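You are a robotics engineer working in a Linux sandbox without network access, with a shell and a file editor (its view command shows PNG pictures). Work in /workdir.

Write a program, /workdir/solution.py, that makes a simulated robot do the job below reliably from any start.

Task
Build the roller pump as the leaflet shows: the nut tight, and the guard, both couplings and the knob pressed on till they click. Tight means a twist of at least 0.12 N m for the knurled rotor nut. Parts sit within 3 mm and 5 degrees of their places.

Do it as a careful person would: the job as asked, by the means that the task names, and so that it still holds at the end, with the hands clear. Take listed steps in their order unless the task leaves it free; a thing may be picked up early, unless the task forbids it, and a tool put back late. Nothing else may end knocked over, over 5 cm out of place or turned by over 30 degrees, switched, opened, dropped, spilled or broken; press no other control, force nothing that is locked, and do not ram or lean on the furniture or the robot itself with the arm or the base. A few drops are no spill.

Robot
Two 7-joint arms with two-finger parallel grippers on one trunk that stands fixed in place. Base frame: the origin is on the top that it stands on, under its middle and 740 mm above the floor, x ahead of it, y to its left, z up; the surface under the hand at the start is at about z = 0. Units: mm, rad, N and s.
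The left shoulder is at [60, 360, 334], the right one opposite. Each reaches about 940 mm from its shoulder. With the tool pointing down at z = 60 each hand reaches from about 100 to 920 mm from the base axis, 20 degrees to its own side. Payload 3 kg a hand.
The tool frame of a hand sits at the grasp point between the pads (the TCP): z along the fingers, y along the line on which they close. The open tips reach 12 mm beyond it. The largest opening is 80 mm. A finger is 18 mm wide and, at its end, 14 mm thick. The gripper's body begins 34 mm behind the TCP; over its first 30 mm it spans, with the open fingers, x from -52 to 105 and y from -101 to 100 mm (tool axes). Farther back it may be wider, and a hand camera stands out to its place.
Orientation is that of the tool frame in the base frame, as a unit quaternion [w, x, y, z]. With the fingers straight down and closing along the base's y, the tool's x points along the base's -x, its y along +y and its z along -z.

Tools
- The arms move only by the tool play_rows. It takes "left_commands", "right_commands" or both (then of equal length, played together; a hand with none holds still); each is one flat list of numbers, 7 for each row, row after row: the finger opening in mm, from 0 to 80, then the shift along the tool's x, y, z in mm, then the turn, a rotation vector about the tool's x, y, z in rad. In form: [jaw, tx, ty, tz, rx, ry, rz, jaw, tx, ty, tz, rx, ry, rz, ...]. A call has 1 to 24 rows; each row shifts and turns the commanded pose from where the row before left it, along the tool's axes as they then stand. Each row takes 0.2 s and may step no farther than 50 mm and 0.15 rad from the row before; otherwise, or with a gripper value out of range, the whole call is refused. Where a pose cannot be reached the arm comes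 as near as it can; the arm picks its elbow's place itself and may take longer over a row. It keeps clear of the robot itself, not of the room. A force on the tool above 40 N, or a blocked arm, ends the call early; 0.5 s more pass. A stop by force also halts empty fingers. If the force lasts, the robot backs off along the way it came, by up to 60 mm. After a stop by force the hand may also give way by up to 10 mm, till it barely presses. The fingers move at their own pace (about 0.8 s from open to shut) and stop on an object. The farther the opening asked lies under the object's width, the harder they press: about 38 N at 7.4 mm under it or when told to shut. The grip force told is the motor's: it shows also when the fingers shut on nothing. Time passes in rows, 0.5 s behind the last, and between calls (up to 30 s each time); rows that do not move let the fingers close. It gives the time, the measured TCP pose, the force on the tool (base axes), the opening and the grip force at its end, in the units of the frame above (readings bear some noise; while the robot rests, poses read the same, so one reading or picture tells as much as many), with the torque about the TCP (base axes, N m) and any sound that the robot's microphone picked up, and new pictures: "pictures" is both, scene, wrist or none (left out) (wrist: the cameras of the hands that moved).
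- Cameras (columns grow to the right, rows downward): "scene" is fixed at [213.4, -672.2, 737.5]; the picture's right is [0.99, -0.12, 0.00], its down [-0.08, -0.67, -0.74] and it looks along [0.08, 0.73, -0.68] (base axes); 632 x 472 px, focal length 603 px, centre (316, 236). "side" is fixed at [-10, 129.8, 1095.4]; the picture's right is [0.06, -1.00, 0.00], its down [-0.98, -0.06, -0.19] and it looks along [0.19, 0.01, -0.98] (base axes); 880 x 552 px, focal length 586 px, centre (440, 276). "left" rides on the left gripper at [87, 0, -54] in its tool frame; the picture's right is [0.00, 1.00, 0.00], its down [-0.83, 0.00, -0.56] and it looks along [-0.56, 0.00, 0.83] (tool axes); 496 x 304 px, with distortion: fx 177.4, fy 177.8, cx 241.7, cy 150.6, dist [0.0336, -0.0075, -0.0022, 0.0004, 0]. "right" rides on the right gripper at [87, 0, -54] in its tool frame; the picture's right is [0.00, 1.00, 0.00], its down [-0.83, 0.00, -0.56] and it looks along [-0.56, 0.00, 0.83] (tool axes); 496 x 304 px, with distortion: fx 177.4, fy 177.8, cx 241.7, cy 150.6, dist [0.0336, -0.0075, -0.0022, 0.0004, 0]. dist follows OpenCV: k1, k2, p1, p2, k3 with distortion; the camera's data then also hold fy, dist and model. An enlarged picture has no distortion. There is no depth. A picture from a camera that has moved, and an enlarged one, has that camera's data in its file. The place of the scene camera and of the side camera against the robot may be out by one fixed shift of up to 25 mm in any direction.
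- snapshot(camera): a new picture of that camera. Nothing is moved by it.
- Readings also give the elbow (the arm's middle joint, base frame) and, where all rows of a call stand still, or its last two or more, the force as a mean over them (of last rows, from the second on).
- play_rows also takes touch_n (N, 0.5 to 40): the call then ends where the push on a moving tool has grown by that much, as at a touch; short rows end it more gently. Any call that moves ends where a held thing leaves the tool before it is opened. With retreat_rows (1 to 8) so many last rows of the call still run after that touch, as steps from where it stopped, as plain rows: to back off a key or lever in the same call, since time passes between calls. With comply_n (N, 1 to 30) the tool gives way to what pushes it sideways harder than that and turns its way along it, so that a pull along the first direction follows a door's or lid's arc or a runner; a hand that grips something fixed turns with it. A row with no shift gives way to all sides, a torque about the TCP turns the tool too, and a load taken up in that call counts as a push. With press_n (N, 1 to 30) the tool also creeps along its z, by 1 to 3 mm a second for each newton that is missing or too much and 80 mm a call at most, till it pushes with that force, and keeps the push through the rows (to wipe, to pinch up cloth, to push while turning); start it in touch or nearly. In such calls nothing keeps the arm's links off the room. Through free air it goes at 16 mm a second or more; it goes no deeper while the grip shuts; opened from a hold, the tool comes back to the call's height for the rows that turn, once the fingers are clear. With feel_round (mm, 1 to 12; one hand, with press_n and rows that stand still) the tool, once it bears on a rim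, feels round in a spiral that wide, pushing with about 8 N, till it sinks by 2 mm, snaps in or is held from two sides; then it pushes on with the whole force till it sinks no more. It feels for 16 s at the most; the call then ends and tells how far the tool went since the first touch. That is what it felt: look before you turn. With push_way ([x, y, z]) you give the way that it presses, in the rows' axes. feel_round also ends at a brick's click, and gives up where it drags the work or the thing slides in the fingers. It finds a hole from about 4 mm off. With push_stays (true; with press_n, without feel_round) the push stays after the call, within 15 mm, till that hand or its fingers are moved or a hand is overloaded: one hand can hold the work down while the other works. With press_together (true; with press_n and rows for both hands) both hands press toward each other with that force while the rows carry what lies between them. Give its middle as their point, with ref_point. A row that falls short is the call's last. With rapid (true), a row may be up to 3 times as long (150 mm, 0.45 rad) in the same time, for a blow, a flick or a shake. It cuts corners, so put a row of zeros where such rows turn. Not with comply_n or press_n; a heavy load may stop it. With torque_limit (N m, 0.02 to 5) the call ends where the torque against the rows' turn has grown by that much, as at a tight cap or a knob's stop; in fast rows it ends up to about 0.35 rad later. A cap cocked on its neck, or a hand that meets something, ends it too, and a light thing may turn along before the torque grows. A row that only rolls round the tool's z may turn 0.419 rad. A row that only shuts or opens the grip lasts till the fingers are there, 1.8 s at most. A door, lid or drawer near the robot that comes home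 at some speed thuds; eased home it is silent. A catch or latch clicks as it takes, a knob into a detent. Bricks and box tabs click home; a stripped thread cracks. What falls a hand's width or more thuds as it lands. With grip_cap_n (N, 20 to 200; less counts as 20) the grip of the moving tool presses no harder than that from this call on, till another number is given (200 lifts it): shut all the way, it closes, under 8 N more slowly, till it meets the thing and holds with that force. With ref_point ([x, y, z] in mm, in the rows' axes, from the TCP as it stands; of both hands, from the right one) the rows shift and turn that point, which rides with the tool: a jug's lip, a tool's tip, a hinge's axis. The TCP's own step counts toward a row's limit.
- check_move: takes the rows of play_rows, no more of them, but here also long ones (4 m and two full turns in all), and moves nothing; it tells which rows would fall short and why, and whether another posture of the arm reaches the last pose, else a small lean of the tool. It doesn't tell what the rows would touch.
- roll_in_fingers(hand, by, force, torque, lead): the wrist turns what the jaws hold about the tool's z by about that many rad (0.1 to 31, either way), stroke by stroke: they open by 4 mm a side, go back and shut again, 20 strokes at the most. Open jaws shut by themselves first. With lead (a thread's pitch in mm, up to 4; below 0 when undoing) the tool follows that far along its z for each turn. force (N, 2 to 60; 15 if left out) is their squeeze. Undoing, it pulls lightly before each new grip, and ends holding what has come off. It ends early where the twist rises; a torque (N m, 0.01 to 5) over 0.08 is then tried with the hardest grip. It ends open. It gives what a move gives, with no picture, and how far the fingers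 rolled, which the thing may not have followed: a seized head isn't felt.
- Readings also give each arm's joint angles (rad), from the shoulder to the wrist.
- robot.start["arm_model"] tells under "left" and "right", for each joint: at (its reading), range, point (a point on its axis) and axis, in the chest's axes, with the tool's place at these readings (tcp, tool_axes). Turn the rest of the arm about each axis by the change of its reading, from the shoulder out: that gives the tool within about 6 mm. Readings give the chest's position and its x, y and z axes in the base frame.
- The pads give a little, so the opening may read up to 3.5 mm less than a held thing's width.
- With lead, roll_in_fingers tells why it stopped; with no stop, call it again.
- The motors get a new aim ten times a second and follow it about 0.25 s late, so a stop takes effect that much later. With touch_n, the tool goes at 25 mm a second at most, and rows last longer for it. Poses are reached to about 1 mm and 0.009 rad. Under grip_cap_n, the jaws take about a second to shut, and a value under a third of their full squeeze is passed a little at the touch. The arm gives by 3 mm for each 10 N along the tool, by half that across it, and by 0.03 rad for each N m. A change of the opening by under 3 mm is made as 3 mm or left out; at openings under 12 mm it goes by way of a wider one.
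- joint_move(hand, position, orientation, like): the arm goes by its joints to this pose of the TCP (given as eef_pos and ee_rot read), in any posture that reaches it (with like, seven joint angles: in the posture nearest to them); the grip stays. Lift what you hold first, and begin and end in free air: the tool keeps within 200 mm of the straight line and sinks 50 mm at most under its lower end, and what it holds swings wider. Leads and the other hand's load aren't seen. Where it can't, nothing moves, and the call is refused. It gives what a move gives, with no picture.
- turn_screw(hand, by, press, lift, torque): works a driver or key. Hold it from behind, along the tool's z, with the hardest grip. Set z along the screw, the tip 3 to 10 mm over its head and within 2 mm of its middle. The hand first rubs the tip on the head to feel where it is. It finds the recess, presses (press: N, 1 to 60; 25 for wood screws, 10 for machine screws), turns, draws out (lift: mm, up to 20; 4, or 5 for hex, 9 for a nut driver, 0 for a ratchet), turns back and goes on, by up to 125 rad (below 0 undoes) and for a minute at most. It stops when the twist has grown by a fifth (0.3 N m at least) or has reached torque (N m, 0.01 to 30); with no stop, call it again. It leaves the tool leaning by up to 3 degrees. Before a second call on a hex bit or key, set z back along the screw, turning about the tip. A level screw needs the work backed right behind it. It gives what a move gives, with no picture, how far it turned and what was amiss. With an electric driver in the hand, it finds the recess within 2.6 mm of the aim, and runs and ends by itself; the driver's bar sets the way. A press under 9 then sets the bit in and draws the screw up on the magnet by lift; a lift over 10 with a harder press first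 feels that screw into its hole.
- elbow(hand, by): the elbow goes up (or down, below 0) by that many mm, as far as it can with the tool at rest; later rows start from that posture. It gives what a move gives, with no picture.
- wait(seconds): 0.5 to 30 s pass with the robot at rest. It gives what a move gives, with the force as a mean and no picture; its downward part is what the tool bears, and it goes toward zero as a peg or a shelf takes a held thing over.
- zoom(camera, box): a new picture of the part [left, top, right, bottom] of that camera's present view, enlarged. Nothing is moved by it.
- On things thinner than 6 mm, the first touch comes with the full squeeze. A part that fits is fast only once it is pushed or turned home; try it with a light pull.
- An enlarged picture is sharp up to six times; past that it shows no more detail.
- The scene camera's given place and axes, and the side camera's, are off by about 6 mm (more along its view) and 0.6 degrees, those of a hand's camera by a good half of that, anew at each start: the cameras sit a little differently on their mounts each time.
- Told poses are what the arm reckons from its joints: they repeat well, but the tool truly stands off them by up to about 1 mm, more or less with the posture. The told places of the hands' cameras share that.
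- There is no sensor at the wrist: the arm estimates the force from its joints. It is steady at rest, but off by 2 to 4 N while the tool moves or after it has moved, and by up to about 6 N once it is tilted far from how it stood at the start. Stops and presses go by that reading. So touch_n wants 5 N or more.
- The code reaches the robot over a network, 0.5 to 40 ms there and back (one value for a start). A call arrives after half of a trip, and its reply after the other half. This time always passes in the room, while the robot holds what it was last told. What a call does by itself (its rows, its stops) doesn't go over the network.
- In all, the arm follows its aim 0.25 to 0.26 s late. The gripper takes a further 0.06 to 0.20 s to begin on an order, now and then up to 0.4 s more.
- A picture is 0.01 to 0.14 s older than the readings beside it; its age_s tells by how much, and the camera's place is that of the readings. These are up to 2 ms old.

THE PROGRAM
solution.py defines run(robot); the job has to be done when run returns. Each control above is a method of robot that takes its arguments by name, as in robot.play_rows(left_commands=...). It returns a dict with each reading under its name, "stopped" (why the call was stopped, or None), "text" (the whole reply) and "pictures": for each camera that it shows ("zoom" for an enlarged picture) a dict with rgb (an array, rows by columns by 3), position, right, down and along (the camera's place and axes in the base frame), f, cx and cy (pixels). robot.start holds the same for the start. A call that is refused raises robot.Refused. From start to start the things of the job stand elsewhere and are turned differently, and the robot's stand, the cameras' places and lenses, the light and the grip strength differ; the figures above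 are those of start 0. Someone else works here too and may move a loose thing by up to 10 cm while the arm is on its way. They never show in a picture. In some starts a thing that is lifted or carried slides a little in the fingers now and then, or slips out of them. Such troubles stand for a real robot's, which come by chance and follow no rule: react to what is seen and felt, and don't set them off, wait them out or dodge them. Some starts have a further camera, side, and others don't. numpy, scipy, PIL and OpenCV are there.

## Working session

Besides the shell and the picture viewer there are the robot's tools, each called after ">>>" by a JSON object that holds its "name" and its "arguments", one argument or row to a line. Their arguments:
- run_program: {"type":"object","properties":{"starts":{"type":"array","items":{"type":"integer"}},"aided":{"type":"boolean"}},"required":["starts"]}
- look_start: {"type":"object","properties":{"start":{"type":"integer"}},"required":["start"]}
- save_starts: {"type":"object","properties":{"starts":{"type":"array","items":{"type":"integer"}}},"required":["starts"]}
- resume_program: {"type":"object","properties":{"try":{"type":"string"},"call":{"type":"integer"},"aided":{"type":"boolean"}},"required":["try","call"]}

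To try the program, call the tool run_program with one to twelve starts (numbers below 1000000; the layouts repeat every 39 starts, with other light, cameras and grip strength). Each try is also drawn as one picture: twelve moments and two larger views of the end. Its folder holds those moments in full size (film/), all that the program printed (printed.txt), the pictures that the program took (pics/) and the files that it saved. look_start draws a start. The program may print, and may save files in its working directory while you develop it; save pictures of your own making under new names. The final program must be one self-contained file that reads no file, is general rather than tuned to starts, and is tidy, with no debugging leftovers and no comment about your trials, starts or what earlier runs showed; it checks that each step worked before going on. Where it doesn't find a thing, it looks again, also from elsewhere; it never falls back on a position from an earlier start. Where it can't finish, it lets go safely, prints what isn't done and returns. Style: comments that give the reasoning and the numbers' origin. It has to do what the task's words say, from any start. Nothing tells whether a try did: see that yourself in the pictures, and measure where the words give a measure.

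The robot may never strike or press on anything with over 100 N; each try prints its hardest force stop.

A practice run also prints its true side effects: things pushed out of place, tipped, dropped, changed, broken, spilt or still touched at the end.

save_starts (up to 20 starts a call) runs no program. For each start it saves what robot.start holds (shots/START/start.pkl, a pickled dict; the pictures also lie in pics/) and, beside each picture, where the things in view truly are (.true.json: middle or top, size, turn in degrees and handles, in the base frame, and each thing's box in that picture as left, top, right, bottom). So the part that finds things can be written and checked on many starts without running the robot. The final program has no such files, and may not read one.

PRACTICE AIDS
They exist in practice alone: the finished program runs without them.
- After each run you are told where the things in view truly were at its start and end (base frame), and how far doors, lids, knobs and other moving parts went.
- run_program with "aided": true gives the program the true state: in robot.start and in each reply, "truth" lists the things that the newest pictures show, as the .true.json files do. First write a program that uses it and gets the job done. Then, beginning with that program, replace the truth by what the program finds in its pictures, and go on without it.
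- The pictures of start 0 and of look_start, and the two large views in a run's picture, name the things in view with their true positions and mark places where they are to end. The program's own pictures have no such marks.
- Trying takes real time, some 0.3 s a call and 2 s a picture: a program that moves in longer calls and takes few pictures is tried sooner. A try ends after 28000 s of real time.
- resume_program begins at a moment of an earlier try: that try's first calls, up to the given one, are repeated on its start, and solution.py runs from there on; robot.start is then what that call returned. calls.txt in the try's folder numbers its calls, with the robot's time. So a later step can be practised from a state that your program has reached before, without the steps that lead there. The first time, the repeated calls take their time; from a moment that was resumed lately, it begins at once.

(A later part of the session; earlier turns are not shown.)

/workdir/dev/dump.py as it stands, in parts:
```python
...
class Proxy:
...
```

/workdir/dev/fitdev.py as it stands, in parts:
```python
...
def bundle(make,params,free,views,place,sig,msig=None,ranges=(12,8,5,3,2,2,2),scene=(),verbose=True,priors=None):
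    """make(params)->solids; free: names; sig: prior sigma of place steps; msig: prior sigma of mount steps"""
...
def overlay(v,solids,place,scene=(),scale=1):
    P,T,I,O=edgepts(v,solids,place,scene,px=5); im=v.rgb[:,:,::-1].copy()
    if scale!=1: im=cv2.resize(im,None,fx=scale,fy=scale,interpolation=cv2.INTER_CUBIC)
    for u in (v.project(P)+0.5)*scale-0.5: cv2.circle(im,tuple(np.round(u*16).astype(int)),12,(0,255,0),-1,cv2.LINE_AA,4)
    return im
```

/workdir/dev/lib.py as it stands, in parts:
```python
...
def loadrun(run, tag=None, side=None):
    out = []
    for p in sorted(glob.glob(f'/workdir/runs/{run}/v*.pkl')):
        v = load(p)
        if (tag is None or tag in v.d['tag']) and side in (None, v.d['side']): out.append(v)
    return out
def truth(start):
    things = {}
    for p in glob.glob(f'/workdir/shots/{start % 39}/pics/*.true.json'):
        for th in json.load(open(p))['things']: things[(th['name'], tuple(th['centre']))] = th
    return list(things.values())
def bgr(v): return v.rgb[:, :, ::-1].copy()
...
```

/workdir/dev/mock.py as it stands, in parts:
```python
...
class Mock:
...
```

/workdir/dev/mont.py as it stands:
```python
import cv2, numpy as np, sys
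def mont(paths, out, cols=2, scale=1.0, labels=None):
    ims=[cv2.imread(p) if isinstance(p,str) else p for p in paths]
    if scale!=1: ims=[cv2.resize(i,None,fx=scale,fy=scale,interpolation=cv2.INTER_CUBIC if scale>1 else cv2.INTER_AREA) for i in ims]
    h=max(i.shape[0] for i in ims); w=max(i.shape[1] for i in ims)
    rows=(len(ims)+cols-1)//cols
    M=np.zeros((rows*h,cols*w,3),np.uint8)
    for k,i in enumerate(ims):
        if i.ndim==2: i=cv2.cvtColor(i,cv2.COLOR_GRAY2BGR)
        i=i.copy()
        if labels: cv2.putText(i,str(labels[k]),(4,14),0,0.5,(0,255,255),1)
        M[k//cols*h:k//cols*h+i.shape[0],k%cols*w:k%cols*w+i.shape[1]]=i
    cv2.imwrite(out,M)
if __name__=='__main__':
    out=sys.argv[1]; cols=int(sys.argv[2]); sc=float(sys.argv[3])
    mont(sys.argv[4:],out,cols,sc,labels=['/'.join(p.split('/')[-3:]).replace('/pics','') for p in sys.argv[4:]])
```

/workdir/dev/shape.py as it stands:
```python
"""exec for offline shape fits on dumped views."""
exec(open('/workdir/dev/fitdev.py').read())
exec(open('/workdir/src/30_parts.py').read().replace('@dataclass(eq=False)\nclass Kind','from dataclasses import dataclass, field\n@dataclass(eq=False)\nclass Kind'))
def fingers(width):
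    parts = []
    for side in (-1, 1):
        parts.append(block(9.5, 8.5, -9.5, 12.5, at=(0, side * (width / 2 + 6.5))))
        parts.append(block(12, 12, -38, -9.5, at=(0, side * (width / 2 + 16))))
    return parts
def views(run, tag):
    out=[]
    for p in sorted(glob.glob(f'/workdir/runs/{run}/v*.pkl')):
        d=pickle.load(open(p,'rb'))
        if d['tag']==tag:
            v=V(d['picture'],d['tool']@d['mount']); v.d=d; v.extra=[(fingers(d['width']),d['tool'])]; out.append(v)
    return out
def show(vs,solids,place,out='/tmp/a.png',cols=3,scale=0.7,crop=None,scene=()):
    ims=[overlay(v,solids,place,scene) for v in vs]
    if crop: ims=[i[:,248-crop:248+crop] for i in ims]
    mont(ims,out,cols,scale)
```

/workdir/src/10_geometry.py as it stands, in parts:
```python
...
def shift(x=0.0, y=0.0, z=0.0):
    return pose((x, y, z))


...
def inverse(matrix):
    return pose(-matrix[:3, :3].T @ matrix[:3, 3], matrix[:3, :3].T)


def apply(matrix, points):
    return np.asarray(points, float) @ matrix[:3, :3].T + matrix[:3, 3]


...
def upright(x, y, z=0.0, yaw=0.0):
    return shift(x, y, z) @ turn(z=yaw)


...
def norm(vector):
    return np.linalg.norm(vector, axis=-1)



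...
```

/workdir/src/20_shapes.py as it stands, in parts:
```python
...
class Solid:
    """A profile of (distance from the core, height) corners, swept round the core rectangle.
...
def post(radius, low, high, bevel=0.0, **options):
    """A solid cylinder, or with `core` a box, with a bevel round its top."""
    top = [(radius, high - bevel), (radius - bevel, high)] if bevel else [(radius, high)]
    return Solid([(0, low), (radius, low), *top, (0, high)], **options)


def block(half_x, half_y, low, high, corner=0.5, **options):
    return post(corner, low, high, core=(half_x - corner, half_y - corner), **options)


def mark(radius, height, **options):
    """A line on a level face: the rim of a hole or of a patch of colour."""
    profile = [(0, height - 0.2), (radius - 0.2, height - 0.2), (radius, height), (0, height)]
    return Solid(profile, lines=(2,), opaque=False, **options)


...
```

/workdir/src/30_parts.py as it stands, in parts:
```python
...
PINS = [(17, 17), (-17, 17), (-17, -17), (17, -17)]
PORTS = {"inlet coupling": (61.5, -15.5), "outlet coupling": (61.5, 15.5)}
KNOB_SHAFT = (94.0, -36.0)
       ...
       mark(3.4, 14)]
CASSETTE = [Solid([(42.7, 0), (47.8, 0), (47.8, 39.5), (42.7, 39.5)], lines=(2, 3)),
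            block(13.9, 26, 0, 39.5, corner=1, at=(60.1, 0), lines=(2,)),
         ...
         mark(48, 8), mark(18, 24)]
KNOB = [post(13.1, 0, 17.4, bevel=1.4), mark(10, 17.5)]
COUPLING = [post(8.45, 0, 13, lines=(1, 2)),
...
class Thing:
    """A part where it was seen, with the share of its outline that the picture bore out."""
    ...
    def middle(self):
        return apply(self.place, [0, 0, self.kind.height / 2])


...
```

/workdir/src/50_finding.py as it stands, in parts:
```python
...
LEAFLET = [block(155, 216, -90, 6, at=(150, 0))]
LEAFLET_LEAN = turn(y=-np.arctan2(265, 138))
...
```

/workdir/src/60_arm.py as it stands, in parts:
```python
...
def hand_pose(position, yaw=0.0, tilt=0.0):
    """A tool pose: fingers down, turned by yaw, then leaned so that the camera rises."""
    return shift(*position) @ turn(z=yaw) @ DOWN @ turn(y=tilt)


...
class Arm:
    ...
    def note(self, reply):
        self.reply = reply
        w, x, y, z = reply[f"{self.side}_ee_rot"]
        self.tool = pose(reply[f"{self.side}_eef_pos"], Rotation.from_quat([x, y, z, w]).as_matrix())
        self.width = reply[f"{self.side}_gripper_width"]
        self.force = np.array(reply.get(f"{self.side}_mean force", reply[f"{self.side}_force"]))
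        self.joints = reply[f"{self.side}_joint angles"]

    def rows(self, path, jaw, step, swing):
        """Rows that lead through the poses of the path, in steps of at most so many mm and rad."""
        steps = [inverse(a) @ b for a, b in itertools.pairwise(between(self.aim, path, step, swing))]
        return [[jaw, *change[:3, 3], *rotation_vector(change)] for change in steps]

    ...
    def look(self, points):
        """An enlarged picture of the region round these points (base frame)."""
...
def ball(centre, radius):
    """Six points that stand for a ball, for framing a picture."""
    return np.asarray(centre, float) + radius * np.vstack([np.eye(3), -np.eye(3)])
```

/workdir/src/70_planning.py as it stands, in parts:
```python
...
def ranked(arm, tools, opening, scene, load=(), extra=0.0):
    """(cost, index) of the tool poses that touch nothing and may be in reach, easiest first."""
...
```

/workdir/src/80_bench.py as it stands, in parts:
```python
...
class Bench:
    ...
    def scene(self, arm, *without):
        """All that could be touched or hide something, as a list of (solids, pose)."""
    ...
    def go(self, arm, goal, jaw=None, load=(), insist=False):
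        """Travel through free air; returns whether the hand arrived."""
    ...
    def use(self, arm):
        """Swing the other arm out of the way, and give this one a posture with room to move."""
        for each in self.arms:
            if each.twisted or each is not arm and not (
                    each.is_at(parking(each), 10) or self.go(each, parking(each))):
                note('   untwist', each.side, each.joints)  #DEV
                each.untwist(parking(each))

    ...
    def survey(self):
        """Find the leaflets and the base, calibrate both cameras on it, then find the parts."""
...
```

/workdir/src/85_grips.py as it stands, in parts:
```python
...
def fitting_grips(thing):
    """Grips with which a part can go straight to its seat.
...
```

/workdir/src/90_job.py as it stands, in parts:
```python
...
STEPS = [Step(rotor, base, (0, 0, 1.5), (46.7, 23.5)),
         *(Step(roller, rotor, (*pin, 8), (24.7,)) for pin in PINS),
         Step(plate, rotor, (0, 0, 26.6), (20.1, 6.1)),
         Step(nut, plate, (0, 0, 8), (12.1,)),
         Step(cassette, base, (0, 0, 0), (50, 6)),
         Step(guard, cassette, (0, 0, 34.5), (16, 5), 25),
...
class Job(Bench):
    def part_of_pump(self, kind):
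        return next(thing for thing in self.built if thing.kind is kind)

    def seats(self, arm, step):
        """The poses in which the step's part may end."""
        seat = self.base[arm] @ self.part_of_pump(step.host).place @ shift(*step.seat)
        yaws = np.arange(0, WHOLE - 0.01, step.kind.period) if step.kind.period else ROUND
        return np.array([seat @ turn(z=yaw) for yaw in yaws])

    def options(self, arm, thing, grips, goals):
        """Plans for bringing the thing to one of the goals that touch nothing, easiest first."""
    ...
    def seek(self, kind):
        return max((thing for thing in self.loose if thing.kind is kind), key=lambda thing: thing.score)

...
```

```bash
cd /workdir && cat > dev/offline.py <<'E'
"""exec: a Job from the truth of a start, with a robot that reaches everything."""
exec(open('/workdir/dev/lib.py').read())
from mock import Mock
NAMES = {'pump rotor': rotor, 'nylon roller': roller, 'rotor plate': plate, 'knurled rotor nut': nut, 'hose cassette': cassette, 'rotor guard': guard,
         'speed knob': knob, 'inlet coupling': inlet, 'outlet coupling': outlet}
def true_things(start):
    out = []
    for th in truth(start):
        k = NAMES.get(th['name'])
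        if not k: continue
        x, y, z = th['centre']; p = upright(x, y, 0, np.radians(th['yaw']))
        if k is cassette: p = p @ shift(-13)
        if k in (inlet, outlet): p = p @ shift(-4.5) @ k.rests[0]
        out.append(Thing(k, p))
    return out
def true_leaflets(start):
    return [(LEAFLET, upright(*th['centre'][:2], 0, np.radians(th['yaw'] + 90)) @ shift(-96) @ LEAFLET_LEAN) for th in truth(start) if 'leaflet' in th['name']]
E
python3 - <<'E'
exec(open('/workdir/dev/offline.py').read())
job=Job(Mock(18)); job.loose=true_things(18); job.fixed=true_leaflets(18)
job.base={a:upright(275,-28,46,-np.pi/2) for a in job.arms}
for step in STEPS:
    thing=job.seek(step.kind)
    o=[job.options(a,thing,fitting_grips(thing),job.seats(a,step)) for a in job.arms]
    print(step.kind.name,[(len(x),x and round(x[0].cost,1)) for x in o])
    job.loose.remove(thing); job.built.append(Thing(step.kind,job.part_of_pump(step.host).place@shift(*step.seat)))
print(job.fixed[0][1])
for s in (0,1,2,3,5,7): print(s,[ (th['name'],th['centre'],th['yaw']) for th in truth(s) if 'base' in th['name'] or 'leaf' in th['name']])
E
```

```text
rotor [(12, np.float64(5.9)), (12, np.float64(4.2))]
roller [(36, np.float64(3.0)), (36, np.float64(3.0))]
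roller [(36, np.float64(4.0)), (36, np.float64(4.1))]
roller [(36, np.float64(3.0)), (36, np.float64(5.1))]
roller [(14, np.float64(3.0)), (14, np.float64(4.9))]
plate [(12, np.float64(2.1)), (12, np.float64(2.1))]
nut [(36, np.float64(4.5)), (36, np.float64(3.0))]
cassette [(2, np.float64(7.3)), (2, np.float64(9.3))]
guard [(36, np.float64(3.8)), (36, np.float64(3.8))]
knob [(36, np.float64(5.9)), (36, np.float64(6.4))]
outlet coupling [(3, np.float64(9.3)), (3, np.float64(4.9))]
inlet coupling [(0, []), (3, np.float64(13.6))]
[[  0.46  -0.02  -0.89 519.01]
 [  0.01   1.    -0.02 -47.68]
 [  0.89   0.     0.46   0.  ]
 [  0.     0.     0.     1.  ]]
0 [('pump leaflet', [573.0, 34.0, 133.0], -89.0)]
1 [('pump leaflet', [619.0, -150.0, 133.0], -90.0)]
2 [('pump leaflet', [617.0, -179.0, 133.0], -88.0)]
3 [('pump leaflet', [615.0, 29.0, 133.0], -88.0)]
5 [('pump leaflet', [624.0, -142.0, 133.0], -90.0)]
7 [('pump leaflet', [619.0, -50.0, 133.0], -90.0)]
```

```bash
cd /workdir && cat > dev/x_models2.py <<'E'
def run(robot):
    b = Bench(Proxy(robot)); b.survey()
    note('loose', [(t.kind.name, t.middle.round(), round(t.score, 2)) for t in b.loose])
    arm = b.arms[1]; b.use(arm)
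    for t in b.loose:
        if t.kind in (cassette, guard):
            for name, c, size, back in ([(t.kind.name, apply(t.place, (13, 0, 25)), 70, 60), ('ports', apply(t.place, (61, 0, 42)), 34, 40)] if t.kind is cassette else [('guard', t.middle, 56, 50)]):
                TAG[0] = name; STATE['place'] = t.place; n = 0
                for k in range(6):
                    ch = list(itertools.product((0, -0.3, 0.3), (-0.45, -0.3, 0, 0.3, 0.6)))
                    tools = [hand_pose(c, k * 1.047 + y, tl) @ shift(-8, 0, -back) for y, tl in ch]
                    like = [abs(y) + 4 * abs(tl - (0.3 if k % 2 else -0.45)) for y, tl in ch]
                    for _, i in ranked(arm, tools, 80, b.scene(arm), extra=like)[:4]:
                        if b.go(arm, tools[i], jaw=80):
                            arm.look(ball(c, size)); n += 1
                            break
                note(name, n, 'views')
E
python3 dev/build.py dev dev/x_models2.py
```

```text
(no output)
```

>>> {"name": "run_program", "arguments": {
  "starts": [18]
}}

```text
start 18: the program ran to its end; ended at 136 s after 115 calls; force stops 0; side effects: none; picture: runs/023_start18/film.png
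truly, at the start (base frame, mm): pump rotor middle [339.0, 247.0, 16.0], turned 129.0 degrees; nylon roller middle [330.0, 126.0, 9.0], turned 169.0 degrees; nylon roller middle [141.0, -31.0, 9.0], turned -136.0 degrees; nylon roller middle [439.0, 300.0, 9.0], turned -150.0 degrees; nylon roller middle [180.0, -91.0, 9.0], turned -159.0 degrees; rotor plate middle [399.0, 137.0, 4.0], turned -29.0 degrees; hose cassette middle [404.0, -25.0, 25.0], turned 98.0 degrees; knurled rotor nut middle [258.0, 129.0, 7.0], turned 86.0 degrees; rotor guard middle [405.0, -203.0, 12.0], turned -116.0 degrees; inlet coupling middle [469.0, -307.0, 9.0], turned -7.0 degrees; outlet coupling middle [512.0, -369.0, 9.0], turned 110.0 degrees; speed knob middle [354.0, -378.0, 9.0], turned -11.0 degrees; pump leaflet middle [615.0, -46.0, 133.0], turned -89.0 degrees; thumb nut middle [360.0, 455.0, 9.0], turned 90.0 degrees; thumb nut middle [360.0, 520.0, 9.0], turned 90.0 degrees; reading knob middle [435.0, 540.0, 9.0], turned 90.0 degrees
truly, at the end (base frame, mm): pump rotor middle [339.0, 247.0, 16.0], turned 129.0 degrees; nylon roller middle [330.0, 126.0, 9.0], turned 169.0 degrees; nylon roller middle [439.0, 300.0, 9.0], turned -150.0 degrees; nylon roller middle [180.0, -91.0, 9.0], turned -159.0 degrees; rotor plate middle [399.0, 137.0, 4.0], turned -29.0 degrees; hose cassette middle [434.0, -83.0, 25.0], turned 102.0 degrees; knurled rotor nut middle [258.0, 129.0, 7.0], turned 86.0 degrees; rotor guard middle [405.0, -203.0, 12.0], turned -116.0 degrees; inlet coupling middle [469.0, -307.0, 9.0], turned -7.0 degrees; outlet coupling middle [512.0, -369.0, 9.0], turned 110.0 degrees; speed knob middle [354.0, -378.0, 9.0], turned -11.0 degrees; pump leaflet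 middle [615.0, -46.0, 133.0], turned -89.0 degrees; meter chassis middle [275.0, 750.0, 32.0], turned -90.0 degrees; meter cover middle [405.0, 750.0, 23.0], turned -90.0 degrees
```

```bash
cd /workdir && tail -5 runs/023_start18/log.txt | cut -c1-200; python3 - <<'E'
exec(open('/workdir/dev/lib.py').read())
vs=loadrun('023_start18'); vs=[v for v in vs if v.d['tag'] in('cassette','ports','guard')]
mont([bgr(v) for v in vs],'/tmp/a.png',4,0.6,labels=[v.path[-8:-4] for v in vs])
E
```

```text
[53s v22] calibrated right 6 first [ 1.39 -0.85  0.68 -0.5   1.88  2.4 ] mount [-0.65  2.    2.56] [ 0.05  0.09 -0.13] base [274.94 -28.11  46.62] -90.11 [0.79, 0.92, 0.9, 0.97, 0.9, 0.95]
[59s v22] loose [('knob', array([ 353., -379.,    9.]), np.float64(1.0)), ('plate', array([397., 136.,   4.]), np.float64(1.0)), ('guard', array([ 405., -204.,   12.]), np.float64(1.0)), ('nut', array
[87s v28] guard 6 views
[104s v34] cassette 6 views
[122s v40] ports 6 views
```

View /tmp/a.png

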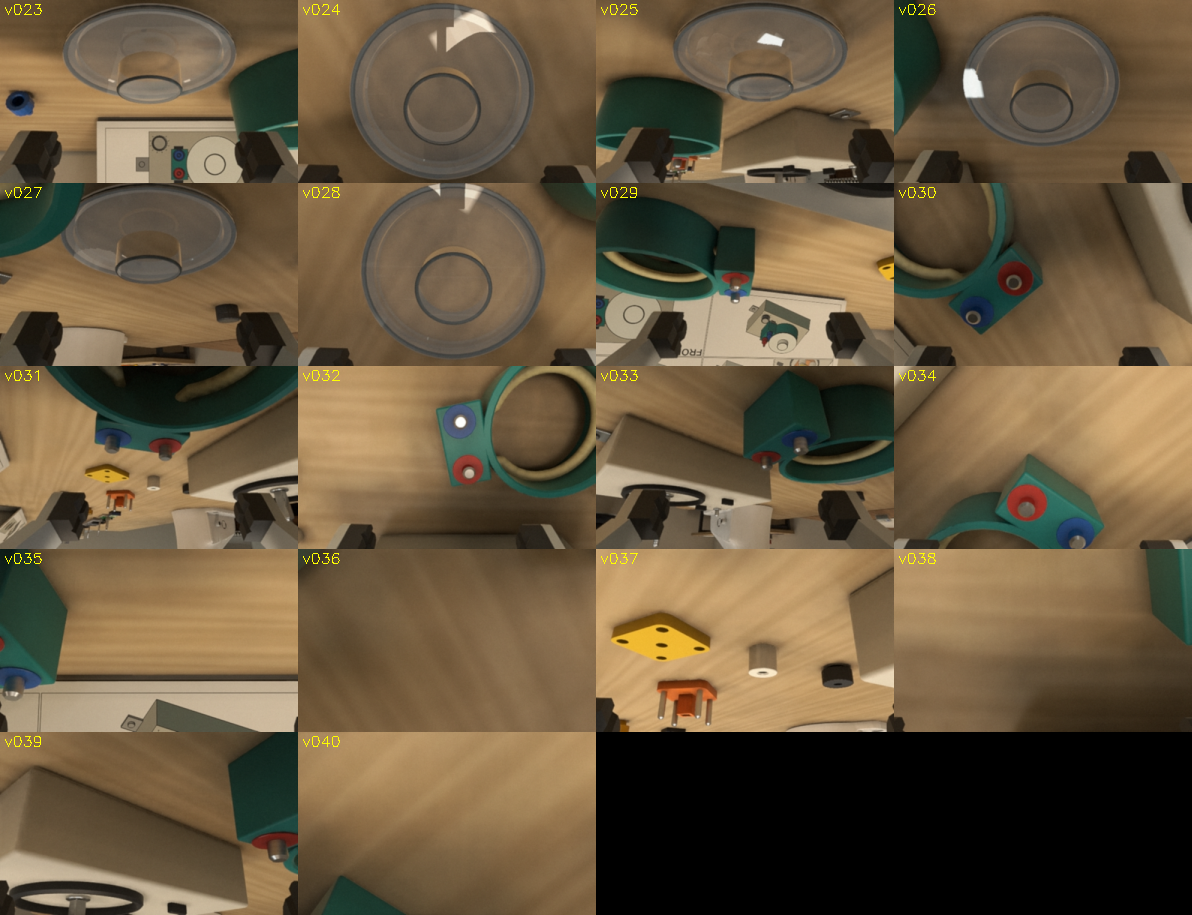

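```bash
cd /workdir && cat > /tmp/s1.py <<'E'
exec(open('/workdir/dev/shape.py').read())
vs=views('023_start18','cassette')+views('023_start18','ports')[:1]+views('023_start18','ports')[4:5]
def make(p):
    return [Solid([(p['ri'],0),(p['ro'],0),(p['ro'],p['h']),(p['ri'],p['h'])],lines=(2,3)),
      block(p['bx'],p['by'],0,p['bh'],corner=1,at=(p['bc'],0),lines=(2,)),
      *(post(p['dr'],p['bh'],p['dh'],at=(p['px'],s*p['py']),lines=(2,)) for s in(-1,1)),
      *(post(p['sr'],p['dh'],p['sh'],bevel=1.2,at=(p['px'],s*p['py'])) for s in(-1,1))]
P=dict(ri=42.7,ro=47.8,h=39.5,bx=12.5,by=26,bh=39.5,bc=61.5,dr=10,dh=40.5,px=61.5,py=15.5,sr=4,sh=49)
place=upright(436.2,-96.5,0.6,np.radians(102))
_,place=bundle(make,P,[],vs,place,[3,3,0,0,0,.05],ranges=(10,6,4,3))
P,place=bundle(make,P,list(P),vs,place,[3,3,0,0,0,.05],ranges=(8,6,5,4,3,3,2,2,2))
ims=[overlay(v,make(P),place) for v in vs]
mont([ims[i] for i in (0,1,2,3,4,5)],'/tmp/a.png',3,0.9)
E
python3 /tmp/s1.py
```

```text
place [435.858 -96.678   0.6  ] yaw 101.32 lean 0.0 mount [0. 0. 0.] [0. 0. 0.]
{}
355:1.01/0.62 417:0.81/0.63 517:1.30/0.41 344:1.06/0.53 337:1.17/0.48 302:1.00/0.59 126:1.49/0.25 123:1.20/0.54
place [436.064 -96.333   0.6  ] yaw 101.58 lean 0.0 mount [0. 0. 0.] [0. 0. 0.]
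{'ri': (42.86, 0.06), 'ro': (48.03, 0.05), 'h': (39.43, 0.04), 'bx': (13.77, 0.04), 'by': (25.84, 0.04), 'bh': (38.85, 0.06), 'bc': (59.99, 0.07), 'dr': (9.96, 0.03), 'dh': (40.4, 0.05), 'px': (61.16, 0.07), 'py': (15.48, 0.03), 'sr': (3.97, 0.05), 'sh': (48.77, 0.09)}
349:0.81/0.73 356:0.68/0.78 497:0.75/0.52 333:0.73/0.73 337:0.90/0.69 292:0.73/0.74 127:1.19/0.43 122:0.93/0.63
```

View /tmp/a.png

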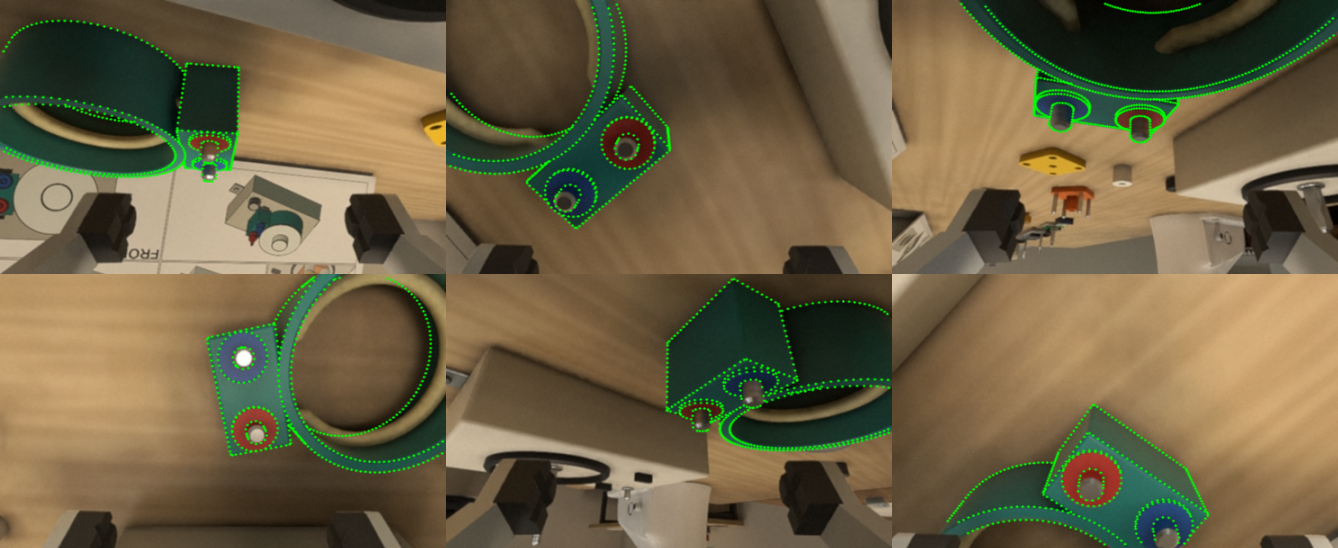

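```bash
cd /workdir && python3 - <<'E'
exec(open('/workdir/dev/lib.py').read())
vs=loadrun('023_start18','guard')
mont([bgr(vs[i]) for i in (0,1,4,5)],'/tmp/a.png',2,1.3)
E
```

```text
(no output)
```

View /tmp/a.png

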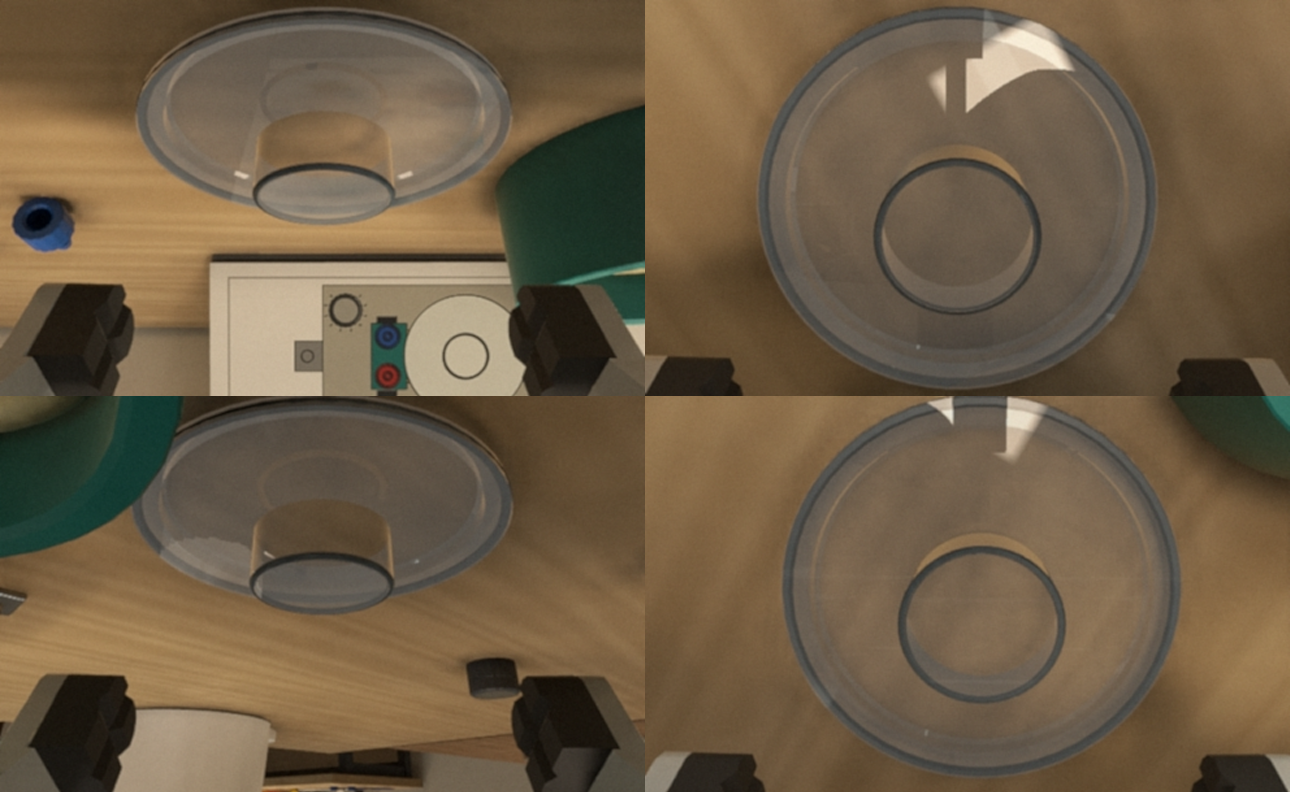

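```bash
cd /workdir && cat > /tmp/s2.py <<'E'
exec(open('/workdir/dev/shape.py').read())
vs=views('023_start18','guard')
def make(p):
    return [Solid([(p['ri'],p['lo']),(p['ro'],p['lo']),(p['ro'],p['h']),(p['ri'],p['h'])]), Solid([(p['hi'],p['hl']),(p['ho'],p['hl']),(p['ho'],p['hh']),(p['hi'],p['hh'])])]
P=dict(ri=45.7,ro=48,lo=7,h=8,hi=16.4,ho=18,hl=23,hh=24)
place=upright(405.3,-203.6,0.6,0)
_,place=bundle(make,P,[],vs,place,[3,3,0,0,0,0],ranges=(10,6,4,3))
P,place=bundle(make,P,list(P),vs,place,[3,3,0,0,0,0],ranges=(4,3,3,2,2,2,2,2))
ims=[overlay(v,make(P),place,scale=1.3) for v in vs]
mont([ims[i] for i in (0,1,4,5)],'/tmp/a.png',2,1)
E
python3 /tmp/s2.py
```

```text
place [ 404.743 -203.498    0.6  ] yaw 0.0 lean 0.0 mount [0. 0. 0.] [0. 0. 0.]
{}
375:1.45/0.38 428:0.92/0.69 378:1.47/0.33 356:1.13/0.54 382:1.43/0.30 417:1.37/0.41
place [ 404.436 -203.658    0.6  ] yaw 0.0 lean 0.0 mount [0. 0. 0.] [0. 0. 0.]
{'ri': (45.79, 0.03), 'ro': (47.95, 0.03), 'lo': (5.67, 0.05), 'h': (7.39, 0.05), 'hi': (16.4, 3.0), 'ho': (18.0, 3.0), 'hl': (23.0, 3.0), 'hh': (24.0, 3.0)}
275:0.72/0.73 312:1.21/0.46 275:0.82/0.73 260:0.59/0.86 272:0.90/0.69 302:0.43/0.98
```

View /tmp/a.png

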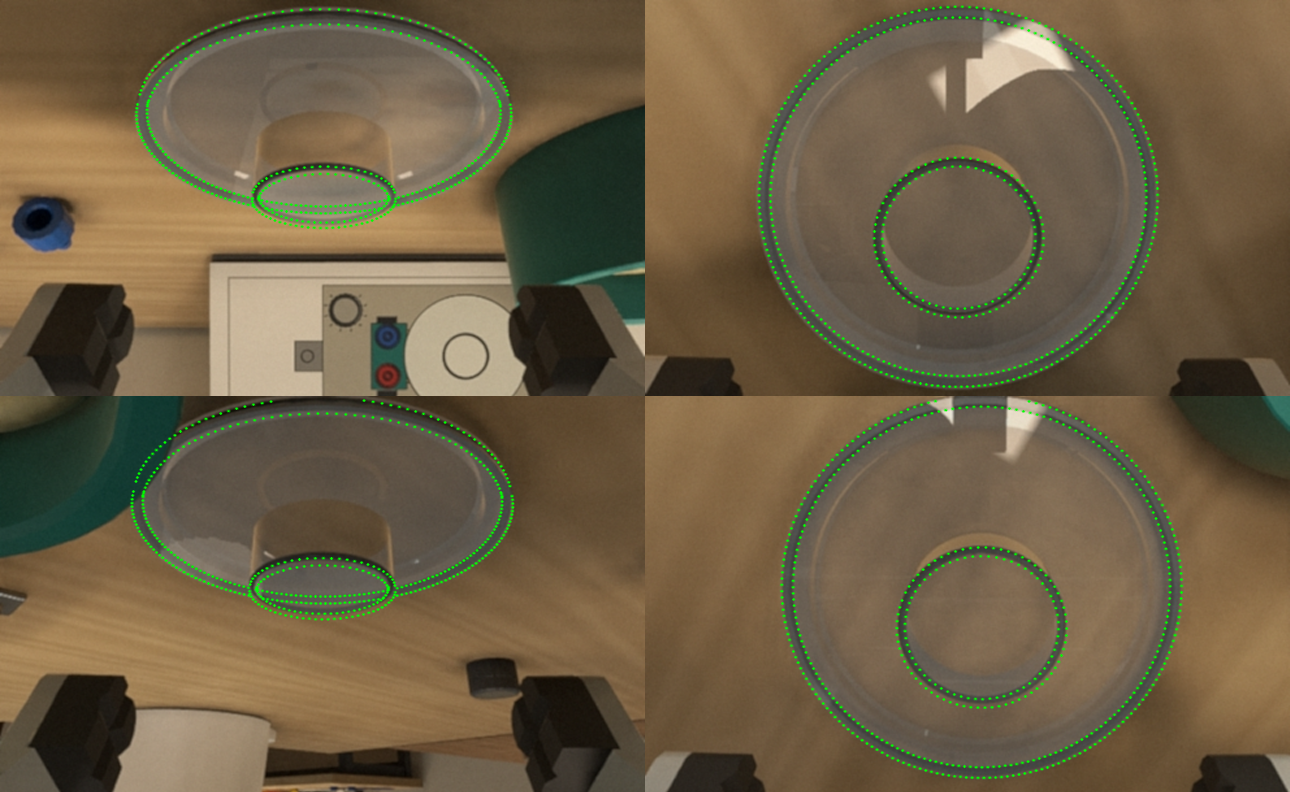

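```bash
cd /workdir && cat > /tmp/s2.py <<'E'
exec(open('/workdir/dev/shape.py').read())
vs=views('023_start18','guard')
for t in (0.5,1.0,1.5):
    def make(p):
        return [Solid([(p['ri'],p['lo']),(p['ro'],p['lo']),(p['ro'],p['h']),(p['ri'],p['h'])]), Solid([(p['hi'],p['hh']-t),(p['ho'],p['hh']-t),(p['ho'],p['hh']),(p['hi'],p['hh'])])]
    P=dict(ri=45.8,ro=48,lo=5.7,h=7.4,hi=16.4,ho=18,hh=23.5)
    place=upright(404.5,-203.6,0.6,0)
    P,place=bundle(make,P,list(P),vs,place,[3,3,0,0,0,0],ranges=(4,3,3,2,2,2,2,2))
E
python3 /tmp/s2.py
```

```text
place [ 404.45  -203.581    0.6  ] yaw 0.0 lean 0.0 mount [0. 0. 0.] [0. 0. 0.]
{'ri': (45.84, 0.03), 'ro': (47.98, 0.03), 'lo': (5.66, 0.05), 'h': (7.42, 0.05), 'hi': (16.33, 0.03), 'ho': (18.01, 0.03), 'hh': (22.51, 0.04)}
375:0.81/0.72 428:1.12/0.52 378:0.85/0.69 352:0.54/0.90 374:0.88/0.70 417:0.48/0.98
place [ 404.464 -203.582    0.6  ] yaw 0.0 lean 0.0 mount [0. 0. 0.] [0. 0. 0.]
{'ri': (45.82, 0.03), 'ro': (47.99, 0.03), 'lo': (5.67, 0.05), 'h': (7.42, 0.05), 'hi': (16.47, 0.03), 'ho': (17.95, 0.03), 'hh': (22.66, 0.03)}
372:0.81/0.69 428:1.10/0.52 377:0.78/0.76 352:0.54/0.90 373:0.80/0.79 417:0.49/0.98
place [ 404.461 -203.578    0.6  ] yaw 0.0 lean 0.0 mount [0. 0. 0.] [0. 0. 0.]
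{'ri': (45.83, 0.03), 'ro': (47.98, 0.03), 'lo': (5.66, 0.05), 'h': (7.42, 0.05), 'hi': (16.53, 0.03), 'ho': (17.74, 0.03), 'hh': (22.96, 0.03)}
371:0.78/0.76 428:1.13/0.52 373:0.80/0.74 352:0.56/0.90 372:0.83/0.76 417:0.55/0.95
```

```bash
cd /workdir && python3 - <<'E'
import re
def sub(f,a,b,n=1):
    s=open(f).read(); assert s.count(a)>=1,(f,a); open(f,'w').write(s.replace(a,b,n))
sub('src/20_shapes.py','def mark(radius','''def tube(inner, outer, low, high, **options):
    return Solid([(inner, low), (outer, low), (outer, high), (inner, high)], **options)


def mark(radius''')
s=open('src/30_parts.py').read()
a=s.index('CASSETTE = ['); b=s.index('KNOB = [')
s=s[:a]+'''CASSETTE = [tube(42.9, 48, 0, 39.5, lines=(2, 3)),
            block(13.8, 25.9, 0, 39, corner=1, at=(60, 0), lines=(2,)),
            *(post(10, 39, 40.4, at=port, lines=(2,)) for port in PORTS.values()),
            *(post(4, 40.4, 48.8, bevel=1.2, at=port) for port in PORTS.values())]
# The guard is clear; only a band round its rim and a ring round its handle show.
GUARD = [post(48, 0, 7.4, drawn=False, opaque=False), tube(45.8, 48, 5.7, 7.4),
         post(18, 7.4, 23.4, drawn=False, opaque=False), tube(16.5, 18, 21.7, 22.7)]
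'''+s[b:]
s=s.replace('(61.5, -15.5), "outlet coupling": (61.5, 15.5)','(61.2, -15.5), "outlet coupling": (61.2, 15.5)')
open('src/30_parts.py','w').write(s)
E
cat dev/t_find.py; cat runs/016_start37/log.txt | cut -c1-200 | sed -n 4,60p | grep -v 'press 8'
```

```text
exec(open('/workdir/dev/lib.py').read())
NAMES={'pump rotor':rotor,'nylon roller':roller,'rotor plate':plate,'knurled rotor nut':nut,'hose cassette':cassette,'rotor guard':guard,'speed knob':knob,'inlet coupling':inlet,'outlet coupling':outlet}
for run in sys.argv[1:] or [os.path.basename(r) for r in sorted(glob.glob('/workdir/runs/012_*'))]:
    s=int(run.split('start')[1]); t0=time.time()
    T=truth(s); lf=[t for t in T if t['name']=='pump leaflet'][0]
    L=find_leaflets(loadrun(run,'whole'))
    scene=[(LEAFLET,p) for p in L]+ROBOT
    views=loadrun(run,'survey')
    B=sightings([base],views,scene,DECK)
    print(s,'leaflet',[(p[:2,3]-lf['centre'][:2]+[96,0]).round().tolist()+[round(np.degrees(np.arctan2(-p[0,1],p[1,1]))-lf['yaw']-90)] for p in L],'base',[(b.place[:2,3].round().tolist(),round(np.degrees(heading(b.place))),round(b.score,2)) for b in B])
    scene.append((BASE,B[0].place))
    F=sightings(list(NAMES.values()),views,scene)
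    line=''
    for t in T:
        if t['name'] not in NAMES: continue
        k=NAMES[t['name']]; c=np.array(t['centre'][:2])
        m=[f for f in F if f.kind is k and norm((apply(f.place,[13,0,0]) if k is cassette else f.middle)[:2]-c)<14]
        if not m: line+=f' MISS {k.name}{c}'; continue
        F.remove(m[0]); p=m[0].place
        per=WHOLE if k in(inlet,outlet) else k.period
        yaw=np.arctan2(p[1,2],p[0,2]) if k in(inlet,outlet) else heading(p)
        line+=f' {k.name[:3]}{m[0].score:.2f}'+(f'/{np.degrees(wrap(yaw-np.radians(t["yaw"]),per)):.0f}' if per else '')
    print('  ',line); print('   extra',' '.join(f'{f.kind.name[:3]}{f.middle[0]:.0f},{f.middle[1]:.0f}:{f.score:.2f}' for f in F if f.score>0.5),f'{time.time()-t0:.0f}s')
[41s v22] loose [('guard', 395.0, -255.0, 1.0), ('nut', 335.0, 90.0, 1.0), ('plate', 306.0, 314.0, 0.99), ('knob', 439.0, -153.0, 0.97), ('cassette', 421.0, -37.0, 0.87), ('roller', 411.0, 56.0, 0.82)
[41s v22] rotor
[42s v22]   plan right 0 12 4.21 [345.78 226.56  16.35]
[45s v23]   hover [-2.18  0.86  0.  ] 0.93
[47s v24]   down [ 0.16 -0.19  0.53] [0.93, 0.5] [-0.25  0.55  0.3 ]
[48s v24]   gripped 13.70 [ 0.19  0.   21.27]
[55s v26]   gate 46.70 held [-0.33 -0.18 -0.01] [ 0.01 -0.17 -0.01] 0.90 host [-0.11 -0.07 -0.07] 0.00 0.91
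[58s v26]   passed [ 0.41 -0.39 41.07] [ 1.3 -0.8 -1.7] None
[60s v27]   gate 23.50 held [-0.14 -0.05 -0.02] [-0.   -0.17  0.03] 0.91 host [ 0.41  0.07 -0.09] 0.00 0.93
[62s v27]   passed [ 0.6   0.32 18.87] [-0.2 -0.2  0.1] None
[65s v27]   in [-0.09  0.43 -0.03] [ 0.8 -0.3  0.8] None right joints allow a turn about the tool's z of: [3.491, -3.84]
[69s v27]   pressed [-0.23  0.59 -0.03] [ 0.4 -0.6  2.5]
[71s v28]   check [-0.18 -0.02  0.02] 0.87
[71s v28] roller
[76s v28]   plan left 0 36 2.99 [410.93  55.62   9.  ]
[79s v29]   hover [ 0.4  -0.77  0.  ] 0.78
[82s v30]   down [ 0.   -0.18 -0.26] [0.78, 0.48] [-0.26 -0.38 -0.3 ]
[82s v30]   gripped 19.10 [-0.08  0.   15.56]
[87s v32]   gate 24.70 held [-0.14 -0.03  0.01] [-0.    0.77 -0.  ] 0.85 host [-0.66 -0.41  0.11] -0.83 0.61
[89s v32]   passed [-0.57  0.22 20.11] [ 1.4 -1.   3. ] None
[90s v32]   in [ 0.94 -0.16  0.11] [0.4 0.1 2. ] None left joints allow a turn about the tool's z of: [3.142, -2.618]
[94s v32]   pressed [ 1.2  -0.   -0.39] [ 0.  -0.2  2.6]
[96s v33]   check [ 0.76 -0.34  0.05] 0.57
[96s v33] roller
[96s v33]    untwist left [2.583, -0.972, -1.649, 2.498, -1.23, 1.056, -0.548]
[99s v33]   plan right 0 36 2.98 [217.   106.89   9.  ]
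[104s v34]   hover [ 1.06 -1.84  0.  ] 0.80
[106s v35]   down [0.17 0.36 0.41] [0.39, 0.64] [-0.04  0.16  0.3 ]
[107s v35]   gripped 19.10 [-0.3   0.   14.19]
[111s v37]   gate 24.70 held [-0.18 -0.14 -0.  ] [-0.    0.62  0.  ] 0.84 host [-0.06 -0.16 -0.04] -2.98 0.89
[114s v37]   passed [ 0.12  0.51 19.41] [1.7 0.8 0.5] None
[117s v37]   in [-0.03  0.25  0.71] [-3.5  0.6  0.7] None right joints allow a turn about the tool's z of: [4.189, -3.142]
[122s v37]   pressed [ 0.38  0.74 -0.39] [-2.8  3.1  2.8]
[125s v38]   check [ 0.42  0.18 -0.81] 0.61
[125s v38] roller
[130s v38]   plan left 0 36 2.98 [458.28 355.6    9.  ]
[133s v39]   hover [-1.66  0.18  0.  ] 0.80
[135s v40]   down [ 0.02 -0.04 -0.06] [0.81, 0.54] [ 0.31  0.43 -0.2 ]
[136s v40]   gripped 18.70 [-0.37  0.   15.25]
[144s v42]   gate 24.70 held [-0.34  0.01  0.  ] [-0.01  0.6   0.  ] 0.71 host [ 0.06  0.07 -0.03] -3.40 0.68
[147s v42]   passed [-0.13  0.32 20.06] [ 0.8 -1.7  3. ] None
[150s v42]   in [0.2  0.53 0.17] [ 0.8 -0.5  1.3] None left joints allow a turn about the tool's z of: [3.142, -2.443]
[157s v42]   pressed [ 0.6   0.55 -0.13] [ 1.2 -0.5  1.6]
[160s v43]   check [0.32 0.27 0.13] 0.49
[160s v43] roller
[160s v43]    untwist left [2.707, -1.028, -1.655, 2.464, -1.26, 1.093, -0.48]
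[164s v43]   plan left 0 24 3.02 [458.58 288.47   9.  ]
[167s v44]   hover [-1.26 -0.05  0.  ] 0.79
[169s v45]   down [-0.07  0.15  0.25] [0.78, 0.6] [-0.53 -0.33 -0.4 ]
[170s v45]   gripped 19.10 [ 0.73  0.   15.15]
[176s v47]   gate 24.70 held [-0.57 -0.01 -0.03] [-0.    0.35 -0.  ] 0.57 host [-0.28  0.37 -0.08] -1.88 0.58
[179s v47]   passed [ 0.1  -0.98 19.84] [ 0.2 -0.9  1.6] None
[182s v47]   in [ 0.03 -0.2   0.54] [ 0.8 -1.   2.9] None left joints allow a turn about the tool's z of: [4.712, -0.873]
```

```bash
cd /workdir && python3 - <<'E'
exec(open('/workdir/dev/offline.py').read())
import collections
names=collections.Counter(); rows=[]
for s in range(39):
    T=truth(s); own=[t for t in T if t['name'] in NAMES]; oth=[t for t in T if t['name'] not in NAMES and t['name']!='pump leaflet']
    for o in oth: names[(o['name'],tuple(o['size']))]+=1
    def d(t,o):
        p=apply(inverse(upright(*o['centre'][:2],0,np.radians(o['yaw']))),t['centre'])[:2]
        return norm(np.maximum(abs(p)-np.array(o['size'][:2])/2,0))
    best=sorted((d(t,o),t['name'].split()[-1],o['name'],o['centre'][:2]) for t in own for o in oth)
    cb=[b for b in best if b[1]=='coupling']
    if best: rows.append(f"{s}: {best[0][0]:.0f} {best[0][1]}-{best[0][2]}{best[0][3]} c{cb[0][0] if cb else 0:.0f}")
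print(names); print('; '.join(rows))
E
```

```text
Counter({('thumb nut', (24.0, 24.0, 18.0)): 37, ('reading knob', (19.0, 19.0, 17.0)): 17})
0: 222 roller-thumb nut[310.0, 555.0] c400; 4: 206 rotor-thumb nut[360.0, 555.0] c575; 6: 117 nut-thumb nut[360.0, 455.0] c525; 9: 202 rotor-thumb nut[360.0, 355.0] c637; 10: 208 plate-thumb nut[310.0, 605.0] c506; 11: 99 plate-thumb nut[360.0, 455.0] c326; 13: 300 roller-thumb nut[360.0, 555.0] c687; 16: 153 rotor-thumb nut[310.0, 555.0] c608; 17: 195 rotor-thumb nut[310.0, 505.0] c641; 18: 158 roller-thumb nut[360.0, 455.0] c756; 19: 223 nut-thumb nut[310.0, 505.0] c411; 20: 166 roller-thumb nut[360.0, 655.0] c422; 21: 210 nut-thumb nut[360.0, 555.0] c676; 22: 144 plate-thumb nut[360.0, 555.0] c571; 23: 203 roller-thumb nut[360.0, 455.0] c311; 25: 181 plate-thumb nut[360.0, 255.0] c410; 27: 96 roller-thumb nut[360.0, 505.0] c595; 28: 115 roller-thumb nut[360.0, 455.0] c380; 31: 213 plate-thumb nut[360.0, 505.0] c383; 32: 200 roller-thumb nut[360.0, 455.0] c397; 36: 196 rotor-thumb nut[360.0, 455.0] c625; 37: 122 roller-thumb nut[360.0, 455.0] c631
```

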